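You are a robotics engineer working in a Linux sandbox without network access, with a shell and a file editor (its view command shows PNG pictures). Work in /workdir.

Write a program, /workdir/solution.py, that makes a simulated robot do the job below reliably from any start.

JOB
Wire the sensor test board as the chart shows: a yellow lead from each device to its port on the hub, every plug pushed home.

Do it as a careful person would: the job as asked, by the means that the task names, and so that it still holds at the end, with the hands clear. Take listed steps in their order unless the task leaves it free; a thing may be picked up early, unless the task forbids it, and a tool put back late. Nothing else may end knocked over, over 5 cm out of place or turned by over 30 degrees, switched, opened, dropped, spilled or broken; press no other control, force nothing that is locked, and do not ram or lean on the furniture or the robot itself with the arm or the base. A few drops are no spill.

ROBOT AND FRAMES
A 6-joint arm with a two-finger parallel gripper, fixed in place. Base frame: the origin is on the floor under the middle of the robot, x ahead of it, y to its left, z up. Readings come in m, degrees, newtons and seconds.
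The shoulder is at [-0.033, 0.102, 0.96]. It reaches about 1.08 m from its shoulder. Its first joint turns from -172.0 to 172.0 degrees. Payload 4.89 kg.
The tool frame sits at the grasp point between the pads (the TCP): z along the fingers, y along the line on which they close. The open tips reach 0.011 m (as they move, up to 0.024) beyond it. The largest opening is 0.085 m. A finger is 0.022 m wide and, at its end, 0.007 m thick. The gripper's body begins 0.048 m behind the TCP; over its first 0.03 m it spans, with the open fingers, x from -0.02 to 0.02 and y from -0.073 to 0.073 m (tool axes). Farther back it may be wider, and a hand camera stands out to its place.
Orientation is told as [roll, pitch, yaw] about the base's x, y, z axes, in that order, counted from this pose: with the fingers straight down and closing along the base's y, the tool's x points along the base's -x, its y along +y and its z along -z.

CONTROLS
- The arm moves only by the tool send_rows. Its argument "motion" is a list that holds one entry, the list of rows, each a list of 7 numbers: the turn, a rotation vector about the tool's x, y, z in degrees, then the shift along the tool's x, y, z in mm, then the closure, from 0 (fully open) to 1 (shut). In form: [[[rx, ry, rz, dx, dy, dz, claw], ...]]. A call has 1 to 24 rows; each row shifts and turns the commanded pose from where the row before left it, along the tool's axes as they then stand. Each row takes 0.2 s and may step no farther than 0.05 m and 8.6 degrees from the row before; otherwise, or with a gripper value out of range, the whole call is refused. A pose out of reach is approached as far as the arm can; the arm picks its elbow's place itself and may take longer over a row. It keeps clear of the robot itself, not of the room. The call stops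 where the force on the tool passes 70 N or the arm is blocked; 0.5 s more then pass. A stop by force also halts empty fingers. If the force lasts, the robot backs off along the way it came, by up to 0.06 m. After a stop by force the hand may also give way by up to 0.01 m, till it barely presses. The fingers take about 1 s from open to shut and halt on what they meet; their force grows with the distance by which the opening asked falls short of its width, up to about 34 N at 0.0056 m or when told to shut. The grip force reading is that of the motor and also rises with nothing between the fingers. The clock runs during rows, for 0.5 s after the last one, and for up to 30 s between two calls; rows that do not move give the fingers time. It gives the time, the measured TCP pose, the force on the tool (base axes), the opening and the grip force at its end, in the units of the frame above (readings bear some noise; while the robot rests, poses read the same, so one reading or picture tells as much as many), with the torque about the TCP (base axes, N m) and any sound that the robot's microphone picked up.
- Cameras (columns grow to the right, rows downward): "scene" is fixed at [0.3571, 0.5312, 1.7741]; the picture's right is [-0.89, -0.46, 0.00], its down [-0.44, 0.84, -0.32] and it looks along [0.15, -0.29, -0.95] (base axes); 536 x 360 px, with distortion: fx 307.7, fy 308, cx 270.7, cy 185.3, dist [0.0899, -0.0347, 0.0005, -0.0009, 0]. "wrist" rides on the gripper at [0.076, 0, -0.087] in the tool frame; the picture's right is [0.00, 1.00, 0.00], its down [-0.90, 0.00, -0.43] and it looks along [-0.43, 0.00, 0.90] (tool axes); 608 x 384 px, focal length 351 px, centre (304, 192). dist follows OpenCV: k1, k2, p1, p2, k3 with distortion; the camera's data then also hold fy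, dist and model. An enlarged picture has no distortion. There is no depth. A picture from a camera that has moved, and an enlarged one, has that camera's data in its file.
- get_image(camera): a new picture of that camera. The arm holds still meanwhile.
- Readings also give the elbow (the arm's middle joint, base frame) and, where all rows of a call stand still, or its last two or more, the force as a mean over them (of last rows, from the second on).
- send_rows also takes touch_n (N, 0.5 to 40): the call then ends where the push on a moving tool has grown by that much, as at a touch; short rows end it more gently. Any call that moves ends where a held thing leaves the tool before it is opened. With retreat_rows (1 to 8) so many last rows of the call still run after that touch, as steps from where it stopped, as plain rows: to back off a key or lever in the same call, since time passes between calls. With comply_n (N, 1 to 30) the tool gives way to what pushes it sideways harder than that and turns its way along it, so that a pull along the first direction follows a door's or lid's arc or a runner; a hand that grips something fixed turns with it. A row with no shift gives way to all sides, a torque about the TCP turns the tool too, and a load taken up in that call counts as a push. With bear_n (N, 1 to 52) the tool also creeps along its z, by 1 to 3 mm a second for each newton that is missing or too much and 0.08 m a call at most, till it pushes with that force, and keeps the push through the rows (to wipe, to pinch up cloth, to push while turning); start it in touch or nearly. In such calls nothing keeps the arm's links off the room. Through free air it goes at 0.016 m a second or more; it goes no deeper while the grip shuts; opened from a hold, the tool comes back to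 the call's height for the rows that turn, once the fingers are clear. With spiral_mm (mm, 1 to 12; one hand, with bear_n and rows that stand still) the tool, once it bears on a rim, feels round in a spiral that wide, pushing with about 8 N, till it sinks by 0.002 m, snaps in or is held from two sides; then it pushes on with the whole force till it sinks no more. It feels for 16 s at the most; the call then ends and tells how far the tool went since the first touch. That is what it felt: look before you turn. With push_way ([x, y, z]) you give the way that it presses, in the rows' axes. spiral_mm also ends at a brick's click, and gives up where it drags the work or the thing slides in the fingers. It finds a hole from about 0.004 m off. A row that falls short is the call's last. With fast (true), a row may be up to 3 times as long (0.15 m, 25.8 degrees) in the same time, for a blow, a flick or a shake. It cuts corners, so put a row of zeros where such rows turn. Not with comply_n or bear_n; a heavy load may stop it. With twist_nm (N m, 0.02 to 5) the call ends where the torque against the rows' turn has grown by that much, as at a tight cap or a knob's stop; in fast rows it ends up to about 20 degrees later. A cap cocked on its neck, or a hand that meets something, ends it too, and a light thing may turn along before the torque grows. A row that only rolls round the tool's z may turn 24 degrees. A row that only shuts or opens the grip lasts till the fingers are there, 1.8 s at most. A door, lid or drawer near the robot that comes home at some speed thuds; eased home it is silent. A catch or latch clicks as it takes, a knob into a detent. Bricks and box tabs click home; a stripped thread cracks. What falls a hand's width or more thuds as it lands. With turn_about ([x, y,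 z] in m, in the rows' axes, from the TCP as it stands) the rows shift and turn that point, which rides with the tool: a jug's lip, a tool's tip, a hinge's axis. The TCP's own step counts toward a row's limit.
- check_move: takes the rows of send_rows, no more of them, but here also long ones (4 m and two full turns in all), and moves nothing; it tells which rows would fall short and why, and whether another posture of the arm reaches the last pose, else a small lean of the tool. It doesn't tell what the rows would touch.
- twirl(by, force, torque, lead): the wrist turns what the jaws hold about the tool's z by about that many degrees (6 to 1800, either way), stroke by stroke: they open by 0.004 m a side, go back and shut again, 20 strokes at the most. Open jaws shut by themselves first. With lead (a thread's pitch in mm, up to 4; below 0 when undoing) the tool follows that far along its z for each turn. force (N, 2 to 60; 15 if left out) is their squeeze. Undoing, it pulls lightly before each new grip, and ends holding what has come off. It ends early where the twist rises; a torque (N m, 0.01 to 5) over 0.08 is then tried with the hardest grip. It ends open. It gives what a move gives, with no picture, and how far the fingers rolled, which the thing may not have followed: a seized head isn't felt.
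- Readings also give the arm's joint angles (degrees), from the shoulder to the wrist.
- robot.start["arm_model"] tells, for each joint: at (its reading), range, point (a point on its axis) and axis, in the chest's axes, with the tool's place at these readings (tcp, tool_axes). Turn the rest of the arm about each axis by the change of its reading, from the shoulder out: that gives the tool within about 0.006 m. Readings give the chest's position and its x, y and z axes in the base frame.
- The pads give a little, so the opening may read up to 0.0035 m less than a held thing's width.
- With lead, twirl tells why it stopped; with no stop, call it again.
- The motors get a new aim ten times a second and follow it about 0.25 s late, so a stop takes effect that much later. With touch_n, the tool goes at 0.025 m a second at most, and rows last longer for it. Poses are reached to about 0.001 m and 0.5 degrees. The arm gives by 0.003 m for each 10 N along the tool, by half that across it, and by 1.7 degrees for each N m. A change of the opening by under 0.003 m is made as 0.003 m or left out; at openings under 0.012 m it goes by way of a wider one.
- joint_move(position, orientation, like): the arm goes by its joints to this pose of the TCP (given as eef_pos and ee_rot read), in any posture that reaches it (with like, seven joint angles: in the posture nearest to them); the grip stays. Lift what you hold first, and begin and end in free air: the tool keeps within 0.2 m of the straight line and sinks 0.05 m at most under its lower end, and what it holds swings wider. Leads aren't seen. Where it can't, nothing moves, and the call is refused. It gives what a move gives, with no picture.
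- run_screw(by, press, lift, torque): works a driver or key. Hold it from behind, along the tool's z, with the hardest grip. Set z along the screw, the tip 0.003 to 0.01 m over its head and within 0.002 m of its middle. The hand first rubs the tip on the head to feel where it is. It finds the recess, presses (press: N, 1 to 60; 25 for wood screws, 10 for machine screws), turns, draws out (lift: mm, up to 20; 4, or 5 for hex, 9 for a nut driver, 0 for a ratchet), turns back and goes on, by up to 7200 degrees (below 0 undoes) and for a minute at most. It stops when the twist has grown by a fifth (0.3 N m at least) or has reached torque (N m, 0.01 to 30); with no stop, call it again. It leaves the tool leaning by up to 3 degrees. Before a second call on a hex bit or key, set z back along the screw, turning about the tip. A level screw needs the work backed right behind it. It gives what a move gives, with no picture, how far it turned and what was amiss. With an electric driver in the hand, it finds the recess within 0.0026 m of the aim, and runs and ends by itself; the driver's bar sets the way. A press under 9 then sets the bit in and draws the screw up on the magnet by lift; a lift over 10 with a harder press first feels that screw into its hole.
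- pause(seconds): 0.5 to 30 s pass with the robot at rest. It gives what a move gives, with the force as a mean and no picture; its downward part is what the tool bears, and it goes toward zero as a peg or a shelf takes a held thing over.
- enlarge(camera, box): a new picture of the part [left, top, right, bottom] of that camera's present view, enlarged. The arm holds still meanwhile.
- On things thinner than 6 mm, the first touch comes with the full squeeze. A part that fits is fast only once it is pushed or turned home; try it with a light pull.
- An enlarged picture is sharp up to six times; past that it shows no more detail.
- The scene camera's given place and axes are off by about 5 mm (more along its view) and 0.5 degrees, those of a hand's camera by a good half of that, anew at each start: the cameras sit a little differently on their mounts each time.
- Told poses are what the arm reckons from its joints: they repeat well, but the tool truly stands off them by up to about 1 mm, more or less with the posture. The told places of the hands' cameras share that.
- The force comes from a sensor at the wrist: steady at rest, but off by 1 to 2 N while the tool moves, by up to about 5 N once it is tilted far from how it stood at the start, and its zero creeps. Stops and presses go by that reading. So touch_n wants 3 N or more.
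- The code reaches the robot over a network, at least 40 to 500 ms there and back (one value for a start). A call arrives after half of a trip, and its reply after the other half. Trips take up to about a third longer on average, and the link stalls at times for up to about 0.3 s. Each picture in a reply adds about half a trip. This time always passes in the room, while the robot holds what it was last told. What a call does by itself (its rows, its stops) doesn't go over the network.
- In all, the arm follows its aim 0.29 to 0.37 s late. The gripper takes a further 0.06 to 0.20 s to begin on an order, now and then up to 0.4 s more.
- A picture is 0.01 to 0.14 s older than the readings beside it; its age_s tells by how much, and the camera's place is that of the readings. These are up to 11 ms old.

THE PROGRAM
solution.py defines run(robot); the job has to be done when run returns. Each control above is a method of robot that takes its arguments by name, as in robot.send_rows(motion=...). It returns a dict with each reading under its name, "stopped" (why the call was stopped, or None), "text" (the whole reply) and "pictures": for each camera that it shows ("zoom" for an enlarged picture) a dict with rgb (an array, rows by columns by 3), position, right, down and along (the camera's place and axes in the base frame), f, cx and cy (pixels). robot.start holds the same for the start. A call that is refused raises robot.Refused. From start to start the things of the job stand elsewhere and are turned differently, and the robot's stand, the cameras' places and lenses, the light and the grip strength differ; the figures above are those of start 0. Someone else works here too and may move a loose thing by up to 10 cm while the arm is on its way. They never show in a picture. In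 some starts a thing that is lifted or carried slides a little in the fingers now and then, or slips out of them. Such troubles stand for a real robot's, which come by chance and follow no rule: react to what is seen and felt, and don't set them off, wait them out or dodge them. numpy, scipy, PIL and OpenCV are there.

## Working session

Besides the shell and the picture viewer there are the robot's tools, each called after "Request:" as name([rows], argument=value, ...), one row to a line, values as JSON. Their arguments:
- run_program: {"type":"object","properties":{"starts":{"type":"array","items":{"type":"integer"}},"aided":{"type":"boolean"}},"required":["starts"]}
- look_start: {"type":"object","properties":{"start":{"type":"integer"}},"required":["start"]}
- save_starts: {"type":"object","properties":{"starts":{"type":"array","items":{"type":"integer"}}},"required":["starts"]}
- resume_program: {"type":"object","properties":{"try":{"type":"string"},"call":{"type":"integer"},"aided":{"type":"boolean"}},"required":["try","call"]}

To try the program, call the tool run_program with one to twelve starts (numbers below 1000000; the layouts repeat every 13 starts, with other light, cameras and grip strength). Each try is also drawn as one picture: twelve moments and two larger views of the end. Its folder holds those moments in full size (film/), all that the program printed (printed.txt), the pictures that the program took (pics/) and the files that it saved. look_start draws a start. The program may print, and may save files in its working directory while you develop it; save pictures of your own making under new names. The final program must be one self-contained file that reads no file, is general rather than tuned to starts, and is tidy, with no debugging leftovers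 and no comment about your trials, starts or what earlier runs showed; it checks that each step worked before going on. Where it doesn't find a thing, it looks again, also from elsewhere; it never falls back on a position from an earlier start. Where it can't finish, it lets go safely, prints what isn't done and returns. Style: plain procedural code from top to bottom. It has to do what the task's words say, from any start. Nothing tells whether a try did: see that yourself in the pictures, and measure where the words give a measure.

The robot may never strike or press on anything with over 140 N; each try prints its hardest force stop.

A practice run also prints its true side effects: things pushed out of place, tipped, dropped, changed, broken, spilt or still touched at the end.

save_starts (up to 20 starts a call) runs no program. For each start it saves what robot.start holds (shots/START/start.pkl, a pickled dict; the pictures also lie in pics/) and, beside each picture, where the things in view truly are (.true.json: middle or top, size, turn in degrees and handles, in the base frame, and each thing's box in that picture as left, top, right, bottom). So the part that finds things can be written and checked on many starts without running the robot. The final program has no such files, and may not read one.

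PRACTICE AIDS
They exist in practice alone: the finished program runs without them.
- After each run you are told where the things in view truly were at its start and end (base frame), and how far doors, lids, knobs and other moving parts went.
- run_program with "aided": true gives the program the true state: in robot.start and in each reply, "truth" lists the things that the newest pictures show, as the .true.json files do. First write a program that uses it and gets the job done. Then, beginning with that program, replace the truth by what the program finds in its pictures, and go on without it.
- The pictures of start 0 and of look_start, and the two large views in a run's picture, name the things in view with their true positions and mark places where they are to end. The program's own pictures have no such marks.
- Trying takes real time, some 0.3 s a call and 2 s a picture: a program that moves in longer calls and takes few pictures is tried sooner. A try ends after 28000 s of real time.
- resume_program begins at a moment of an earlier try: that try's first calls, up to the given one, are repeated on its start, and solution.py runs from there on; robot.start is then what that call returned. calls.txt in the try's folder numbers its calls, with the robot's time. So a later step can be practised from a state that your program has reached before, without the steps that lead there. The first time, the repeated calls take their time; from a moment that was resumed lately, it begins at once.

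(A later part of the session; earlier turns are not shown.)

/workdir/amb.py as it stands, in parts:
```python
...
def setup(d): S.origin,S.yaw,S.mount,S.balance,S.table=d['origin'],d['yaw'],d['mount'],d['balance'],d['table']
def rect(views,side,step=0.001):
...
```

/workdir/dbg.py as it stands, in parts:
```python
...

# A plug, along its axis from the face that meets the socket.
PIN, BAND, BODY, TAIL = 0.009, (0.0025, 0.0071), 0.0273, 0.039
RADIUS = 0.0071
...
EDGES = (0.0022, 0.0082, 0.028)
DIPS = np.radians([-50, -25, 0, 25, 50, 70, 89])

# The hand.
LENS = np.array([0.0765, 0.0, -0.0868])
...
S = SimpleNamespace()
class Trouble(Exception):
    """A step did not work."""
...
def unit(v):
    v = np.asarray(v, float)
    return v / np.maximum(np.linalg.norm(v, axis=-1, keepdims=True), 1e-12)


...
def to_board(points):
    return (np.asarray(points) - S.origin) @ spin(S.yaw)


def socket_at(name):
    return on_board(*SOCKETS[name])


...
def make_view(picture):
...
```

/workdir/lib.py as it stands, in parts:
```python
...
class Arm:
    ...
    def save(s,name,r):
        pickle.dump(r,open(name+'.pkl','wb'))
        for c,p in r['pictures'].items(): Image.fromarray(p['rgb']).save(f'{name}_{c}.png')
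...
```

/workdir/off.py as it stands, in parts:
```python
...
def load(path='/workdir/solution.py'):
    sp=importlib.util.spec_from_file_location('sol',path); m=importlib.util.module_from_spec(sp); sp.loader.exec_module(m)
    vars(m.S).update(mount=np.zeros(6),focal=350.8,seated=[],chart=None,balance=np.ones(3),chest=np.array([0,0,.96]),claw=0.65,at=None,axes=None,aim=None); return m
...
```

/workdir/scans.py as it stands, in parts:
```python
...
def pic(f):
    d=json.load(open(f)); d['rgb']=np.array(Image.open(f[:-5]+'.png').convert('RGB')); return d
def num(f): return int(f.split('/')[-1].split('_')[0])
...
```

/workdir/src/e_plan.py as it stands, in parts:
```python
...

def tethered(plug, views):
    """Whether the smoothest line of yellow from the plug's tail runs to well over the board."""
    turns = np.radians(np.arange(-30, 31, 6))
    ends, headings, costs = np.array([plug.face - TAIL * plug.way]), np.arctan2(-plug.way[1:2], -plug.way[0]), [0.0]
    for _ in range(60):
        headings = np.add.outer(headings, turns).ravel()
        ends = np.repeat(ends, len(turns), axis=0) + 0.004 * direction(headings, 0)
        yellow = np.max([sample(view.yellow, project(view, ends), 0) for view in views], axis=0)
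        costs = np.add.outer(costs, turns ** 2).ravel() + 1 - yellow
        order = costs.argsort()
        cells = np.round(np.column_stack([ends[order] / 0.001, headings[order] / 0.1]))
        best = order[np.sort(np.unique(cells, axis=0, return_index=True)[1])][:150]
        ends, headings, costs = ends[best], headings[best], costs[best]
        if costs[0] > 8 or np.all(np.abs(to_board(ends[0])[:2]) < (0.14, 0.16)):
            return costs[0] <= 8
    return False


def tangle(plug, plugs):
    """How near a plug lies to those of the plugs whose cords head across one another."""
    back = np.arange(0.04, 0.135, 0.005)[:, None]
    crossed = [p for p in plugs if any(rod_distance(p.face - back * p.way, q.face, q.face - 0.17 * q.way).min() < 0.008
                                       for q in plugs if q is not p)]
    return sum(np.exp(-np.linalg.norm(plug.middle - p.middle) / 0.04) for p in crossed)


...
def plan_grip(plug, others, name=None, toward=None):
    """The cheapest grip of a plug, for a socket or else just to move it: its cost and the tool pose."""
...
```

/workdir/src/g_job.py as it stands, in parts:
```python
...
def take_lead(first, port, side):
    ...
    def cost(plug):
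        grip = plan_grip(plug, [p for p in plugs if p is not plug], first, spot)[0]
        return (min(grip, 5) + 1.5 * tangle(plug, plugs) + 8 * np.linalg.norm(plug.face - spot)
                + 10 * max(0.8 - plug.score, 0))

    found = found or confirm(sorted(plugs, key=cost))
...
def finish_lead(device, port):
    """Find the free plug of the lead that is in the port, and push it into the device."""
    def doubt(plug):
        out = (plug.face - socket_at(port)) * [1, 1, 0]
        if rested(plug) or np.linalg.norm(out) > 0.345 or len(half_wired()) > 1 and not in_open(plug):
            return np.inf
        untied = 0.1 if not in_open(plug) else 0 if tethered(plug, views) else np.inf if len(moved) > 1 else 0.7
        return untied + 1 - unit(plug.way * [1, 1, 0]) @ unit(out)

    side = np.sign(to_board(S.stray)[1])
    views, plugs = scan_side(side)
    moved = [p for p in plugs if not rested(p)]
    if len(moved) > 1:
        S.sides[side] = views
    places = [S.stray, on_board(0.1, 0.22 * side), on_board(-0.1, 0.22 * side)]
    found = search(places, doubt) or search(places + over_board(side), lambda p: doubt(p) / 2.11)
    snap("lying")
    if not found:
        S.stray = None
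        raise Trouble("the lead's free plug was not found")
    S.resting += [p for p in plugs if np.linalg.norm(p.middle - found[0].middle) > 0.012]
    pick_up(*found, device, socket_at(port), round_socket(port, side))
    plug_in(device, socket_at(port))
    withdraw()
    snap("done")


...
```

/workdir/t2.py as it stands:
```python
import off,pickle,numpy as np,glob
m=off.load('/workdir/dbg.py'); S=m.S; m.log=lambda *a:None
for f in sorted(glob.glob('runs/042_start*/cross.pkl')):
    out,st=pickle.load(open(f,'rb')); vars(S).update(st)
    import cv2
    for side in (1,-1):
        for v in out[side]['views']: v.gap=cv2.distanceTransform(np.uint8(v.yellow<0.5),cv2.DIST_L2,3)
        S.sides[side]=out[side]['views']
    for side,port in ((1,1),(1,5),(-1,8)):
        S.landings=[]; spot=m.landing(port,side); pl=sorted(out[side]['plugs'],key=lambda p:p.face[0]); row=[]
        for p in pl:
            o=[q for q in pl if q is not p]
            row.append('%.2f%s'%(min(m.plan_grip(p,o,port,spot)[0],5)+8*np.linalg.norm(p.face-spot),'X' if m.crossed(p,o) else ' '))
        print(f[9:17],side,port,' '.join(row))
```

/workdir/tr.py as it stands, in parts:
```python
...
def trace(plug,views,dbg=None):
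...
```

```bash
cd /workdir && grep -v -E "recheck|NOTE probe|hole |closed|\] hold|stroke|touch 1" runs/045_start8014/log.txt | awk -F'[][]' '$2>=560' | cut -c1-190 | head -150
```

```text
[572] insert READY 0.25 [130. -40.   0.]
[587] pushed [-0.1 -0.6  1.2] snap
[599] ===== CLAMP
[608] side -1.0 [(15, -23, 0.93), (19, -23, 0.92)]
[608] landing [-0.004 -0.227 -0.031]
[616] found [(15, -23, -3, 105, 0, 0.96), (19, -23, -3, 78, 0, 0.96)]
[616] grip slant 35 [-68.  55.   9.] [ 0.147 -0.227 -0.031] [-0.26  0.97 -0.  ]
[643] insert CLAMP 0.2 [-60. -35.   0.]
[654] pushed [-0.8  0.3  0.5] snap
[662] regrip 0.014 [0.7, -0.2, -0.1]
[664] HEARD pop
[664] pulled pop 
[664] insert 2 0.36 [-100.    0.    0.]
[677] pushed [-0.4  0.1  0.1] snap
[693] side -1.0 [(-10, -20, 0.72)]
[704] found [(-10, -20, -3, -143, 27, 0.86)]
[714] found [(-10, -20, -3, -143, 26, 0.95)]
[714] grip slant 25 [54. 37. 17.] [-0.096 -0.199 -0.033] [-0.72 -0.54 -0.44]
[721] TROUBLE the plug is no longer where it was seen
[735] ===== CLAMP
[741] side -1.0 [(-11, -21, 0.83)]
[754] found [(-10, -20, -3, -147, 16, 0.88)]
[764] found [(-10, -20, -3, -147, 18, 0.96)]
[764] grip slant 25 [52. 44. 20.] [-0.104 -0.205 -0.032] [-0.79 -0.52 -0.31]
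[777] insert CLAMP 0.06 [ 60. -25.   0.]
[794] pushed [-1.6 -2.3  2.3] snap
[806] ===== NEST A
[811] side 1.0 [(21, 25, 0.92), (17, 26, 0.91), (13, 30, 0.89), (14, 27, 0.88)]
[811] landing [-0.004  0.227 -0.031]
[821] found [(21, 25, -3, -104, 0, 0.96), (17, 26, -3, -104, 0, 0.95)]
[821] grip slant 90 [76.  0.  0.] [ 0.209  0.247 -0.031] [-0.25 -0.97 -0.  ]
[834] PUT DOWN [-0.07   0.22  -0.031] [-0. -1.  0.]
[862] found [(-8, 22, -3, -134, 0, 0.95)]
[862] grip slant 30 [46. 60.  0.] [-0.081  0.224 -0.031] [-0.69 -0.72  0.  ]
[919] insert NEST A 0.3 [150. -30.   0.]
[931] pushed [ 0.1 -0.6  0.4] snap
[938] regrip 0.0136 [0.9, -0.6, -0.1]
[940] HEARD pop
[940] pulled pop 
[940] insert 3 0.71 [130.   0.   0.]
[953] pushed [-0.9  0.3  0.7] snap
[968] side 1.0 [(11, 30, 0.9), (13, 27, 0.89), (2, 21, 0.75)]
[982] found [(13, 27, -3, 13, -1, 0.89), (11, 30, -3, 44, 0, 0.88), (2, 21, -3, 79, 20, 0.79)]
[993] found [(11, 30, -3, 44, 0, 0.95), (13, 27, -3, 13, 0, 0.91)]
[993] grip slant 90 [-136.    0.    0.] [ 0.113  0.298 -0.031] [ 0.72  0.7  -0.  ]
[1010] PUT DOWN [-0.081  0.196 -0.027] [-0.94  0.35  0.  ]
[1020] STOPPED stopped in row 6: the force on the tool changed by as much as was aske [0.1, -0.6, 0.6]
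[1038] found [(-8, 20, -3, 155, 22, 0.96), (-1, 22, -3, 78, 9, 0.9)]
[1038] grip slant 25 [-25.  43.   0.] [-0.078  0.198 -0.033] [-0.84  0.39 -0.38]
[1050] insert NEST A 0.15 [-110.  -25.    0.]
[1068] pushed [-0.6 -0.1 -0.1] snap
[1080] ===== AIR
[1089] side 1.0 [(11, 25, 0.92), (9, 18, 0.82)]
[1089] landing [-0.013  0.272 -0.031]
[1104] found [(11, 25, -3, 60, 0, 0.94)]
[1104] grip slant 90 [-120.    0.    0.] [ 0.112  0.255 -0.031] [ 0.51  0.86 -0.  ]
[1116] PUT DOWN [ 0.03   0.26  -0.031] [ 0.77 -0.64  0.  ]
[1130] STOPPED stopped in row 6: the force on the tool changed by as much as was aske [1.0, 0.3, 1.5]
[1149] found [(4, 29, -3, -178, 0, 0.93)]
[1149] grip slant 45 [ 7. 45.  7.] [ 0.038  0.286 -0.031] [-1.   -0.03 -0.  ]
[1189] STOPPED stopped in row 18: the force on the tool changed by as much as was ask [0.1, 0.0, -4.4]
[1202] STOPPED stopped in row 6: the force on the tool changed by as much as was aske [2.3, 0.1, -6.4]
[1211] STOPPED stopped in row 9: the force on the tool changed by as much as was aske [1.7, -0.5, -5.4]
[1221] STOPPED stopped in row 16: the force on the tool changed by as much as was ask [1.9, -0.1, -5.4]
[1231] STOPPED stopped in row 17: the force on the tool changed by as much as was ask [1.6, -0.7, -5.3]
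[1240] STOPPED stopped in row 10: the force on the tool changed by as much as was ask [2.9, 0.3, -6.3]
[1245] TROUBLE the lead is caught
[1281] ===== AIR
[1289] found [(-3, 23, -3, 178, 0, 0.88)]
[1302] found [(-2, 23, -3, 178, 0, 0.94)]
[1306] side 1.0 [(-3, 23, 0.88), (13, 16, 0.69)]
[1306] landing [-0.083  0.265 -0.031]
[1306] grip slant 35 [-9. 55. -9.] [-0.025  0.226 -0.031] [-1.    0.03  0.  ]
[1346] STOPPED stopped in row 5: the force on the tool changed by as much as was aske [2.0, 0.4, -7.7]
[1360] HEARD pop
[1375] insert AIR 0.26 [ 60. -35.   0.]
[1407] TROUBLE the plug cannot be brought to its socket as it is held
[1427] STOPPED stopped in row 6: the force on the tool changed by as much as was aske [0.7, -2.4, 1.0]
[1457] check [1, 'BELT', 8, 'GATE', 5, 'NEST B', 7, 'READY', 2, 'CLAMP', 3, 'NEST A'] [[9, 9, 9, 8, 9, 8, 9, 9, 9, 9, 9, 0], [9, 8, 9, 9, 9, 7, 9, 9, 9, 9, 9, 0], [9, 9, 9, 9, 8, 9, 9, 5, 9,
[1457] ===== AIR
[1463] found [(-7, 25, -3, -139, 0, 0.91), (-1, 20, -3, -49, 0, 0.88), (12, 16, -2, 54, 40, 0.74)]
[1475] found [(-1, 20, -3, -49, 0, 0.95), (-7, 25, -3, -139, 0, 0.95)]
[1480] side 1.0 [(-7, 25, 0.92), (-1, 20, 0.91), (13, 16, 0.71)]
[1480] landing [ 0.087  0.247 -0.031]
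[1480] grip slant 35 [41. 55.  0.] [-0.075  0.25  -0.031] [-0.75 -0.66  0.  ]
[1532] insert AIR 0.1 [ 20. -35.   0.]
[1545] pushed [-0.8 -0.1  0.5] snap
[1552] regrip 0.014 [0.0, 0.3, 0.1]
[1554] HEARD pop
[1554] pulled pop 
[1554] insert 6 0.73 [50.  0.  0.]
[1567] pushed [-0.5  0.3 -0.8] snap
[1582] side 1.0 [(5, 20, 0.85), (13, 16, 0.7)]
[1596] found [(5, 20, -2, 72, -10, 0.91), (12, 16, -2, 53, 38, 0.83)]
[1604] found [(5, 20, -2, 72, -12, 0.96)]
[1604] grip slant 105 [-110.   -3.    5.] [ 0.052  0.197 -0.02 ] [0.31 0.93 0.21]
[1617] PUT DOWN [-0.115  0.244 -0.031] [0.37 0.93 0.  ]
[1644] found [(-11, 23, -3, 67, 0, 0.95)]
[1644] grip slant 40 [-107.   50.    8.] [-0.105  0.229 -0.031] [ 0.39  0.92 -0.  ]
[1656] insert AIR 0.05 [-50. -40.  -0.]
[1674] pushed [-0.7  0.6  0.2] snap
[1686] ===== NEST A
[1686] landing [ 0.031  0.228 -0.031]
[1702] regrip 0.014 [1.3, -0.1, 5.3]
[1705] HEARD pop
[1705] pulled pop 
[1708] STOPPED stopped in row 10: the force on the tool changed by as much as was ask [0.9, 0.2, -2.2]
[1710] STOPPED stopped in row 4: the force on the tool changed by as much as was aske [1.1, 2.2, -4.7]
[1713] STOPPED stopped in row 4: the force on the tool changed by as much as was aske [0.9, 2.5, -4.5]
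[1716] STOPPED stopped in row 3: the force on the tool changed by as much as was aske [0.9, 3.7, -6.0]
[1719] STOPPED stopped in row 4: the force on the tool changed by as much as was aske [1.2, 3.6, -6.5]
[1722] STOPPED stopped in row 4: the force on the tool changed by as much as was aske [1.0, 3.4, -6.4]
[1723] insert 3 0.76 [130.   0.   0.]
[1725] HEARD pop
[1735] pushed [-0.7 -0.4  0.7] snap
[1737] TROUBLE the lead is caught
[1767] check [1, 'BELT', 8, 'GATE', 5, 'NEST B', 7, 'READY', 2, 'CLAMP', 6, 'AIR', 3] [[9, 9, 9, 8, 9, 8, 9, 9, 0, 9, 9, 9, 9], [9, 9, 9, 9, 9, 9, 9, 9, 4, 9, 9, 9, 9], [9, 9, 9, 9, 9, 9, 9,
[1767] ===== NEST A
[1775] side 1.0 [(13, 16, 0.68)]
[1785] found []
[1794] found [(13, 16, -2, 53, 39, 0.77)]
[1805] found [(12, 16, -2, 52, 41, 0.78)]
[1805] NOTE drag 0.048 0.005 0 [-0.028  0.022  0.   ]
[1815] NOTE cord 0.0024
[1818] STOPPED stopped in row 8: the force on the tool changed by as much as was aske [4.6, -2.2, -0.8]
[1835] found [(12, 15, -2, 48, 44, 0.88)]
[1835] NOTE drag 0.056 0.005 0 [ 0.026 -0.023 -0.   ]
[1845] NOTE cord 0.0024
[1865] found [(12, 13, -2, 52, 31, 0.72)]
[1865] TROUBLE the plug is not where it was put
[1878] ===== NEST A
[1886] side 1.0 []
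[1898] found [(12, 13, -2, 52, 27, 0.69)]
[1912] found [(12, 13, -2, 53, 31, 0.84)]
[1919] found []
[1928] found [(12, 13, -2, 52, 27, 0.69)]
[1941] found [(12, 14, -2, 52, 31, 0.85)]
[1948] found []
[1957] found [(5, 0, 0, -15, 42, 0.57)]
[1977] found [(12, 13, -2, 51, 28, 0.78), (5, 0, 1, -21, 57, 0.66)]
[2000] found [(-8, 10, -3, 66, 47, 0.68)]
[2018] found [(5, 0, 0, -22, 47, 0.87)]
[2018] TROUBLE the lead's free plug was not found
[2042] ===== NEST A
[2042] landing [-0.072  0.21  -0.031]
[2055] regrip 0.014 [0.2, -0.6, 0.6]
[2057] HEARD pop
[2057] pulled pop 
[2072] STOPPED stopped in row 16: the force on the tool changed by as much as was ask [0.5, -0.8, -3.5]
[2081] STOPPED stopped in row 9: the force on the tool changed by as much as was aske [-0.6, -1.0, -2.5]
```

```bash
cd /workdir && ls runs/045_start8014/s*.png | tr '\n' ' '; python3 scans.py runs/045_start8014 runs/045_start8001 runs/045_start8027; cat > showscans.py <<'EOF'
import sys,amb,scans,pickle,numpy as np,cv2,tr
from PIL import Image
m=amb.m
ims=[]
for arg in sys.argv[1:]:
    name,ks=arg.split(':'); d=pickle.load(open(f'scans/{name}.pkl','rb')); amb.setup(d)
    for k in map(int,ks.split(',')):
        s=d['scans'][k]; views=[m.make_view(scans.pic(x)) for x in s['files']]
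        im,px=amb.rect(views,s['side'])
        for p in s['plugs']:
            dbg=[]; a=tr.trace(p,views,dbg); col=(255,0,0) if a else (0,0,255)
            cv2.circle(im,tuple(px(p.middle).astype(int).tolist()),3,col,-1)
            if a: cv2.polylines(im,[px(np.array([e for e,c in dbg])).astype(np.int32)],False,col,1)
        cv2.putText(im,name+' '+str(scans.num(s['files'][0])),(5,15),0,0.5,(255,0,255),1); ims.append(im)
ims+=[0*ims[0]]*(-len(ims)%4)
Image.fromarray(np.vstack([np.hstack(ims[j:j+4]) for j in range(0,len(ims),4)])).save('v/m.png')
EOF
python3 showscans.py 045_start8014:1,5,11,12,13 045_start8001:5,11,12
```

```text
runs/045_start8014/s0134_lying.png runs/045_start8014/s0179_done.png runs/045_start8014/s0274_lying.png runs/045_start8014/s0316_done.png runs/045_start8014/s0407_lying.png runs/045_start8014/s0446_done.png runs/045_start8014/s0559_lying.png runs/045_start8014/s0599_done.png runs/045_start8014/s0714_lying.png runs/045_start8014/s0721_trouble.png runs/045_start8014/s0764_lying.png runs/045_start8014/s0806_done.png runs/045_start8014/s0993_lying.png runs/045_start8014/s1080_done.png runs/045_start8014/s1245_trouble.png runs/045_start8014/s1405_failed.png runs/045_start8014/s1407_trouble.png runs/045_start8014/s1604_lying.png runs/045_start8014/s1686_done.png runs/045_start8014/s1737_trouble.png runs/045_start8014/s1805_lying.png runs/045_start8014/s1865_trouble.png runs/045_start8014/s2018_lying.png runs/045_start8014/s2018_trouble.png runs/045_start8014/s2152_trouble.png runs/045_start8014/s2276_lying.png runs/045_start8014/s2317_done.png runs/045_start8014/s2406_trouble.png runs/045_start8014/s2626_lying.png runs/045_start8014/s2670_done.png runs/045_start8014 [0.556 0.21  0.778] [(26, -1, 6), (31, 1, 8), (69, 1, 7), (111, -1, 6), (145, -1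, 5), (183, 1, 6), (215, 1, 5), (250, -1, 4), (294, -1, 3), (329, -1, 2), (373, -1, 1), (396, -1, 1), (432, 1, 4), (498, 1, 3), (552, 1, 2), (631, 1, 2), (700, 1, 3), (742, 1, 2), (834, 1, 1), (882, 1, 0), (927, 1, 0), (1007, 1, 2), (1063, -1, 0), (1075, -1, 0), (1080, 1, 1), (1145, -1, 1), (1235, -1, 0), (1236, -1, 0), (1237, -1, 0), (1238, -1, 0), (1239, -1, 0), (1240, -1, 0), (1241, -1, 0), (1242, -1, 0), (1243, -1, 0), (1244, -1, 0), (1245, -1, 0), (1246, -1, 0), (1247, -1, 0), (1265, 1, 0), (1266, 1, 0), (1267, 1, 0), (1268, 1, 0), (1269, 1, 0), (1270, 1, 0), (1271, 1, 0), (1272, 1, 0), (1273, 1, 0), (1274, 1, 0), (1275, 1, 0), (1276, 1, 0), (1277, 1, 0)]
runs/045_start8001 [0.554 0.209 0.779] [(26, -1, 6), (31, 1, 8), (69, 1, 7), (110, -1, 6), (150, -1, 5), (187, 1, 6), (219, 1, 5), (256, -1, 4), (300, -1, 3), (335, -1, 2), (378, -1, 1), (412, 1, 4), (472, 1, 3), (507, 1, 2), (567, 1, 1), (676, -1, 0), (677, -1, 0), (678, -1, 0), (679, -1, 0), (680, -1, 0), (681, -1, 0), (682, -1, 0), (683, -1, 0), (684, -1, 0), (685, -1, 0), (686, -1, 0), (687, -1, 0), (688, -1, 0), (706, 1, 0), (707, 1, 0), (708, 1, 0), (709, 1, 0), (710, 1, 0), (711, 1, 0), (712, 1, 0), (713, 1, 0), (714, 1, 0), (715, 1, 0), (716, 1, 0), (717, 1, 0), (718, 1, 0)]
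runs/045_start8027 [0.556 0.21  0.779] [(26, -1, 6), (31, 1, 8), (69, 1, 7), (111, -1, 6), (145, -1, 5), (184, 1, 6), (216, 1, 5), (387, 1, 4), (423, 1, 4), (502, 1, 5), (558, -1, 4), (606, -1, 3), (640, -1, 2), (686, -1, 1), (719, 1, 4), (765, 1, 3), (799, 1, 2), (864, 1, 1), (983, -1, 0), (984, -1, 0), (985, -1, 0), (986, -1, 0), (987, -1, 0), (988, -1, 0), (989, -1, 0), (990, -1, 0), (991, -1, 0), (992, -1, 0), (993, -1, 0), (994, -1, 0), (995, -1, 0), (1013, 1, 0), (1014, 1, 0), (1015, 1, 0), (1016, 1, 0), (1017, 1, 0), (1018, 1, 0), (1019, 1, 0), (1020, 1, 0), (1021, 1, 0), (1022, 1, 0), (1023, 1, 0), (1024, 1, 0), (1025, 1, 0)]
```

View /workdir/v/m.png

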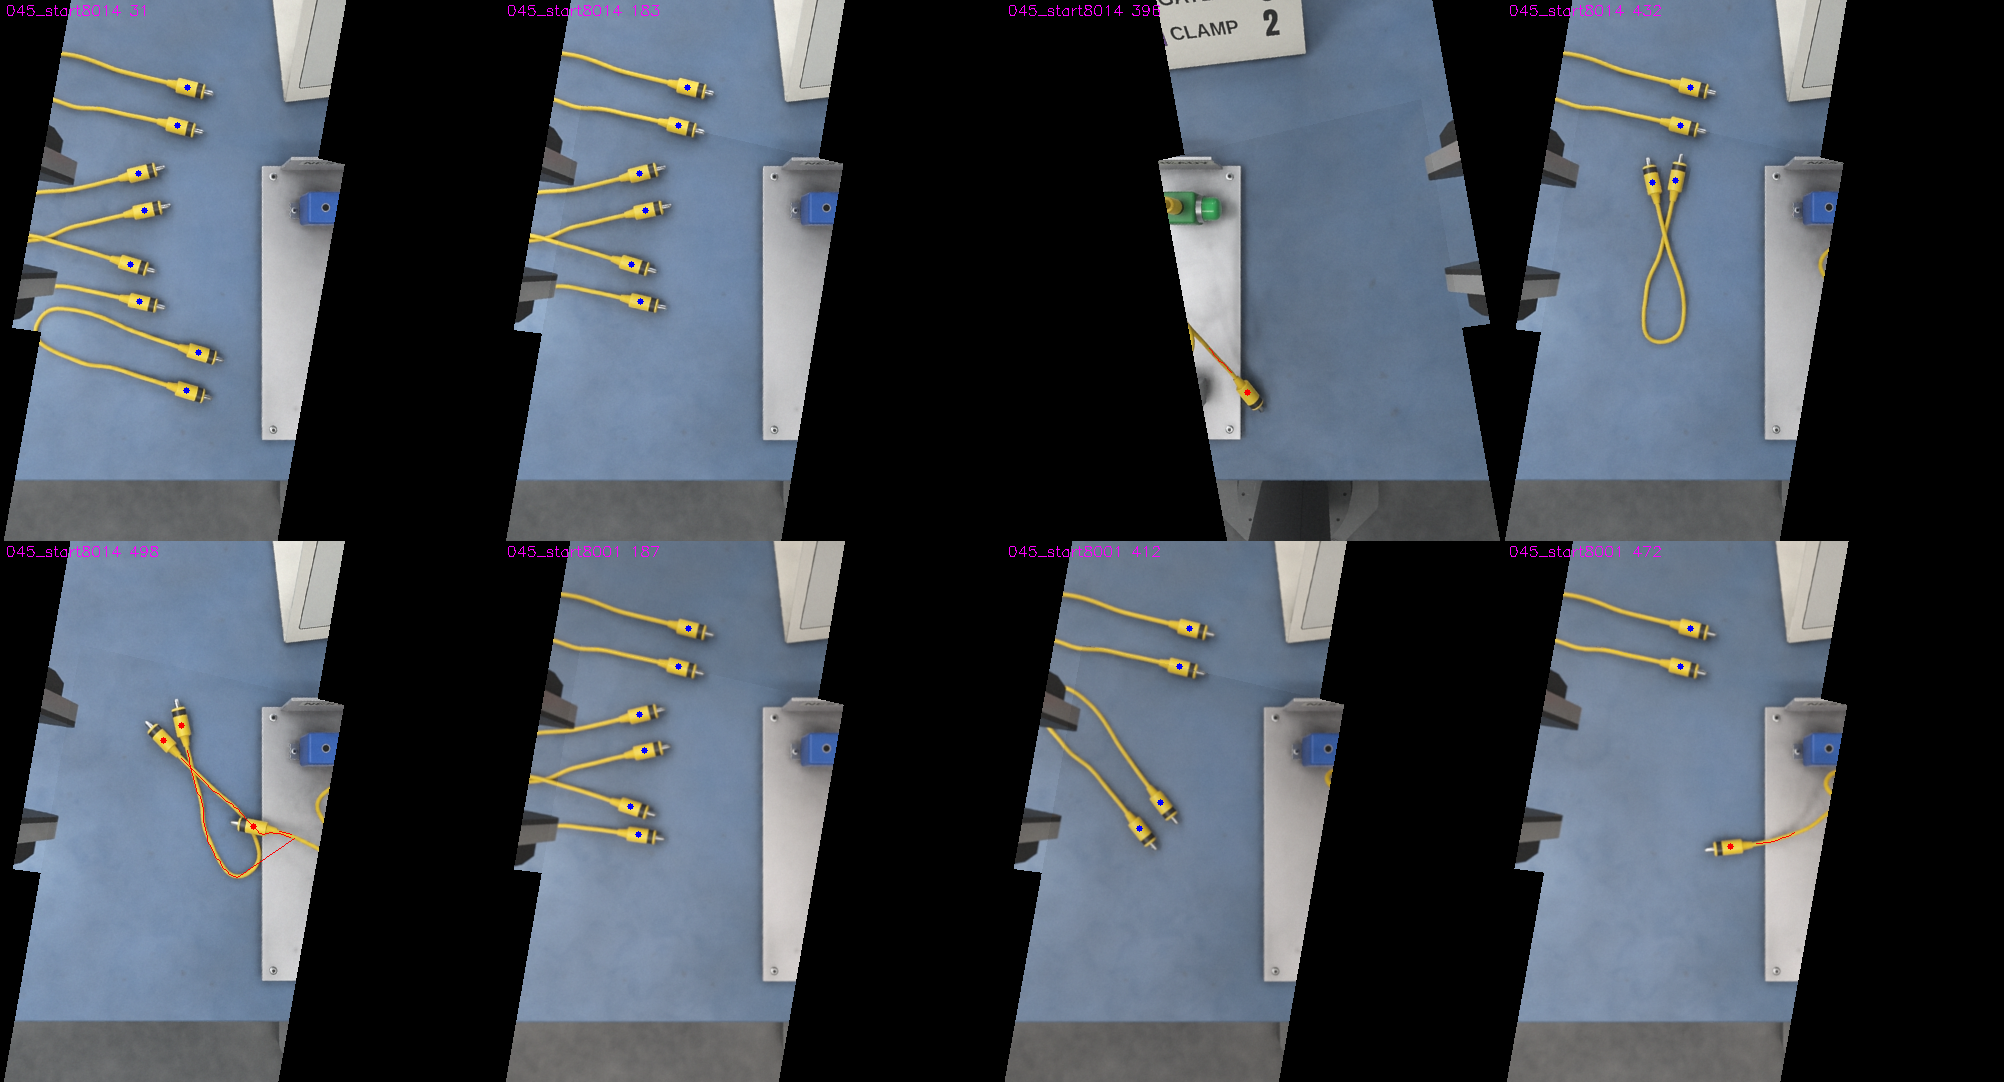

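```bash
cd /workdir && cat > t3.py <<'EOF'
import amb,scans,pickle,numpy as np,glob,tr
m=amb.m;S=m.S
order=[1,8,5,7,2,3,6]; rows=[]
for f in sorted(glob.glob('scans/0[34][451]*.pkl')):
    d=pickle.load(open(f,'rb')); amb.setup(d)
    if len(d['scans'])!=15: continue
    for k,port in zip(range(2,15,2),order):
        s=d['scans'][k]; views=[m.make_view(scans.pic(x)) for x in s['files']]
        for p in s['plugs']:
            if p.way@m.unit(p.face-S.origin)<-0.3: continue
            dbg=[]
            if tr.trace(p,views,dbg):
                L=0.004*len(dbg); rest=np.linalg.norm((dbg[-1][0]-m.socket_at(port))[:2])
                rows.append((port,np.linalg.norm((p.face-m.socket_at(port))[:2]),L+rest,dbg[-1][1]))
rows=np.array(rows); np.set_printoptions(suppress=True)
for port in order:
    r=rows[rows[:,0]==port]; print(port,len(r),np.round(np.percentile(r[:,1],[0,50,100]),3),np.round(np.percentile(r[:,2],[0,50,100]),3),np.round(np.percentile(r[:,3],[50,90,100]),2))
for name,k,port in (('045_start8014',13,3),('041_start7003',6,5),('035_start503',10,5),('035_start503',7,5),('041_start7003',12,3)):
    d=pickle.load(open(f'scans/{name}.pkl','rb')); amb.setup(d); s=d['scans'][k]; views=[m.make_view(scans.pic(x)) for x in s['files']]
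    for p in s['plugs']:
        dbg=[]
        if tr.trace(p,views,dbg): print(name,k,np.round(m.to_board(p.face)[:2],3),round(0.004*len(dbg)+np.linalg.norm((dbg[-1][0]-m.socket_at(port))[:2]),3),round(dbg[-1][1],2))
EOF
python3 t3.py
```

```text
1 18 [0.229 0.251 0.262] [0.24  0.265 0.277] [0.12 0.16 0.19]
8 19 [0.247 0.27  0.281] [0.233 0.275 0.278] [0.1  0.13 0.13]
5 19 [0.232 0.26  0.281] [0.248 0.264 0.272] [0.07 0.42 1.23]
7 19 [0.215 0.252 0.271] [0.182 0.222 0.287] [0.02 0.04 0.04]
2 19 [0.231 0.261 0.279] [0.194 0.23  0.25 ] [0.01 0.02 0.02]
3 19 [0.219 0.231 0.267] [0.187 0.2   0.229] [0.   0.   0.02]
6 19 [0.21  0.249 0.254] [0.171 0.211 0.239] [0.02 0.04 0.04]
045_start8014 13 [0.113 0.298] 0.323 0.07
045_start8014 13 [0.132 0.272] 0.327 0.11
045_start8014 13 [0.018 0.213] 0.197 0.0
041_start7003 6 [-0.027  0.323] 0.248 0.18
035_start503 10 [-0.055  0.267] 0.193 0.03
035_start503 10 [-0.018  0.227] 0.124 0.0
035_start503 10 [-0.043  0.219] 0.132 0.0
035_start503 7 [-0.026  0.253] 0.173 0.02
035_start503 7 [-0.035  0.24 ] 0.163 0.02
041_start7003 12 [0.038 0.227] 0.211 0.01
041_start7003 12 [0.006 0.287] 0.292 0.18
```

```bash
cd /workdir && grep -E "pulled|OVER|regrip|stroke|NOTE|REPRESS|pushed" runs/045_start8004/log.txt | cut -c1-130 | tail -62; cat runs/045_start8004/printed.txt
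```

```text
[237] stroke 22 5.1 snap
[237] pushed [-0.3  1.6  1.2] snap
[300] stroke 22 4.3 snap
[300] pushed [0.2 1.  1.5] snap
[364] stroke 22 5.3 snap
[364] pushed [-0.5 -0.8  0.7] snap
[432] stroke 22 4.8 snap
[432] pushed [0.8 0.8 1.1] snap
[499] stroke 22 4.8 snap
[499] pushed [0.1 0.2 1. ] snap
[506] regrip 0.0141 [-0.2, -2.0, 0.0]
[508] pulled pop 
[521] stroke 22 5.0 snap
[521] pushed [ 0.1  0.2 -1.1] snap
[575] NOTE probe 1 [0.  0.3 9.3] 
[578] NOTE probe 2 [ 2.8 -2.1 10.2] 
[582] NOTE probe 3 [-2.   2.6 10. ] 
[586] NOTE probe 4 [-1.1 -0.4  5.9] 
[588] stroke 22 5.2 snap
[588] pushed [-1.1 -0.4  0.7] snap
[654] stroke 22 4.7 snap
[654] pushed [-0.8  1.1  1.1] snap
[661] regrip 0.0141 [-0.7, -0.4, 0.3]
[663] pulled pop 
[676] stroke 22 5.0 snap
[676] pushed [-0.1  0.3  0.1] snap
[733] stroke 22 4.5 snap
[733] pushed [-0.6  0.2  1.5] snap
[799] stroke 22 4.6 snap
[799] pushed [1.1 0.1 1.2] snap
[806] regrip 0.0141 [0.4, 0.3, 0.3]
[808] pulled pop 
[821] stroke 22 5.6 snap
[821] pushed [ 0.4  1.1 -0.9] snap
[881] stroke 22 4.5 snap
[881] pushed [-0.1  1.5  1.1] snap
[984] stroke 22 5.0 snap
[984] pushed [0.4 0.9 0.8] snap
[992] regrip 0.0141 [-1.2, 2.4, 0.7]
[994] pulled pop 
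[1006] stroke 22 4.9 snap
[1006] pushed [ 0.   0.7 -0.4] snap
[1061] stroke 22 5.0 snap
[1061] pushed [-0.   1.2  0.4] snap
[1098] OVER 2 True [-1.5, -0.7, 2.8]
[1101] regrip 0.0141 [-2.8, -1.7, 4.7]
[1130] OVER 1 True [-0.5, -0.6, 0.5]
[1132] regrip 0.0141 [-2.0, 1.4, 0.9]
[1161] OVER NEST A True [-0.6, -1.2, 2.7]
[1164] regrip 0.0141 [-0.5, 0.0, 2.9]
[1218] OVER 2 True [-0.9, -0.9, 0.9]
[1221] regrip 0.003 [-1.0, -2.2, 5.9]
[1224] stroke 28 3.2 
[1224] REPRESS 2 False  0.0604
[1243] OVER 1 True [-0.7, -1.1, 0.8]
[1246] regrip 0.0065 [-1.0, -0.5, 0.8]
[1248] stroke 28 -0.1 
[1248] REPRESS 1 False  0.0583
[1266] OVER NEST A True [-1.0, -0.8, 0.7]
[1269] regrip 0.0072 [-0.7, 2.3, 0.9]
[1272] stroke 28 -0.8 
[1272] REPRESS NEST A False  0.0587
```

```bash
cd /workdir && python3 - <<'EOF'
def sub(path,a,b):
    s=open(path).read(); assert s.count(a)==1,(path,a,s.count(a)); open(path,'w').write(s.replace(a,b))
F='src/e_plan.py'
sub(F,'''def tethered(plug, views):
    """Whether the smoothest line of yellow from the plug's tail runs to well over the board."""''','''def tethered(plug, port, views):
    """Whether the smoothest line of yellow from the plug's tail runs onto the board, with cord left for the port."""''')
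sub(F,'''    for _ in range(60):
        headings = np.add''','''    for length in np.arange(0.004, 0.24, 0.004):
        headings = np.add''')
sub(F,'''            return costs[0] <= 8
''','''            return costs[0] <= 8 and REACH / 2 < length + np.linalg.norm((ends[0] - socket_at(port))[:2]) < REACH
''')
sub('src/a_base.py','''# A plug, along its axis from the face that meets the socket.
''','''# A plug, along its axis from the face that meets the socket, and how far its cord lets it go from the other one.
''')
sub('src/a_base.py','''DIPS = np.radians([-50, -25, 0, 25, 50, 70, 89])
''','''DIPS = np.radians([-50, -25, 0, 25, 50, 70, 89])
REACH = 0.305
''')
G='src/g_job.py'
sub(G,'''        grip = plan_grip(plug, [p for p in plugs if p is not plug], first, spot)[0]
        return (min(grip, 5) + 1.5 * tangle(plug, plugs) + 8 * np.linalg.norm(plug.face - spot)
                + 10 * max(0.8 - plug.score, 0))
''','''        grip = plan_grip(plug, [p for p in plugs if p is not plug], first, spot)[0] + 1.5 * tangle(plug, plugs)
        return min(grip, 5) + 8 * np.linalg.norm(plug.face - spot) + 10 * max(0.8 - plug.score, 0)
''')
sub(G,'''np.linalg.norm(out) > 0.345 or''','''np.linalg.norm(out) > REACH or''')
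sub(G,'''0 if tethered(plug, views) else''','''0 if tethered(plug, port, views) else''')
sub(G,'''    if len(moved) > 1:
        S.sides[side] = views
''','''    if len(moved) > 1:
        S.sides[side] = views
    if sum(tethered(p, port, views) for p in moved) > 1 and len(S.landings) < 3:
        S.resting, S.stray = S.resting + moved, None
        raise Trouble("another lead lies with the free plug")
''')
EOF
python3 build.py z_main.py && cp solution.py dbg.py && cat > t4.py <<'EOF'
import amb,scans,pickle,numpy as np,glob,off
m=off.load('/workdir/dbg.py'); m.log=lambda *a:None
order=[1,8,5,7,2,3,6]; import collections; c=collections.Counter()
for f in sorted(glob.glob('scans/0[34][451]*.pkl')):
    d=pickle.load(open(f,'rb')); amb.setup(d); vars(m.S).update(vars(amb.S))
    if len(d['scans'])!=15: continue
    for k,port in zip(range(2,15,2),order):
        s=d['scans'][k]; views=[m.make_view(scans.pic(x)) for x in s['files']]
        n=sum(m.tethered(p,port,views) for p in s['plugs']); c[int(n)]+=1
        if n!=1: print(f,k,n,len(s['plugs']))
print(c)
EOF
python3 t4.py; python3 t2.py 2>&1 | head -0; awk 'length>120' solution.py | grep -v "log(" | head
```

```text
scans/035_start512.pkl 2 0 6
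Counter({1: 132, 0: 1})
    r = S.robot.enlarge(camera='scene', box=[max(0, int(u - w)), max(0, int(v - w * .67)), min(536, int(u + w)), min(360, int(v + w * .67))])
```

```bash
cd /workdir && awk -F'[][]' '$2>=80 && $2<=235' runs/045_start8000/log.txt | cut -c1-230; python3 scans.py runs/045_start8000 runs/045_start8030 runs/045_start8004 runs/045_start8017 runs/045_start8043 >/dev/null; python3 showscans.py 045_start8000:2 045_start8030:4,5,6,7 045_start8004:6 045_start8017:6 045_start8043:6
```

```text
[80] hold [ 0.9 -0.6  0. ] [-0.98  0.67  0.9 ]
[82] hole 0.97 [-0.2  0.4  0. ]
[85] touch 1 [0.3 0.5 5.4] 
[88] stroke 22 5.7 snap
[88] pushed [ 0.8  0.1 -0.3] snap
[101] side 1.0 [(23, 22, 0.93), (26, 24, 0.92), (12, 22, 0.89), (8, 22, 0.88), (2, 28, 0.83), (-1, 27, 0.65)]
[114] found [(12, 22, -3, -82, 0, 0.89), (2, 28, -3, -97, 0, 0.88), (8, 22, -3, -86, 0, 0.77), (-1, 27, -3, -100, 0, 0.61)]
[126] found [(23, 22, -3, -57, 0, 0.91), (26, 24, -3, -57, 0, 0.9), (8, 22, -3, -87, 0, 0.9), (12, 22, -3, -84, 0, 0.9), (2, 28, -3, -98, 0, 0.87), (-1, 27, -3, -96, 0, 0.7)]
[136] found [(8, 22, -3, -87, 0, 0.88), (2, 28, -3, -96, 0, 0.74), (-2, 30, -3, 80, -4, 0.56)]
[146] found [(2, 28, -3, -97, 0, 0.88), (-2, 30, -3, 79, 0, 0.61)]
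[154] found [(12, 22, -3, -82, 0, 0.89), (2, 28, -3, -97, 0, 0.88), (8, 22, -3, -86, 0, 0.72), (-1, 27, -3, -99, 0, 0.62)]
[164] found [(23, 22, -3, -57, 0, 0.91), (26, 24, -3, -56, 0, 0.9), (8, 22, -3, -87, 0, 0.9), (12, 22, -3, -84, 0, 0.89), (2, 28, -3, -97, 0, 0.86), (-1, 27, -3, -96, -1, 0.68)]
[173] found [(8, 22, -3, -87, 0, 0.87), (2, 28, -3, -96, 0, 0.72)]
[183] found []
[189] found []
[201] found []
[206] found []
[206] TROUBLE the lead's free plug was not found
[216] ===== BELT
[216] landing [ 0.066  0.312 -0.031]
[228] regrip 0.0139 [0.0, 0.0, 0.5]
[230] HEARD pop
[230] pulled pop 
```

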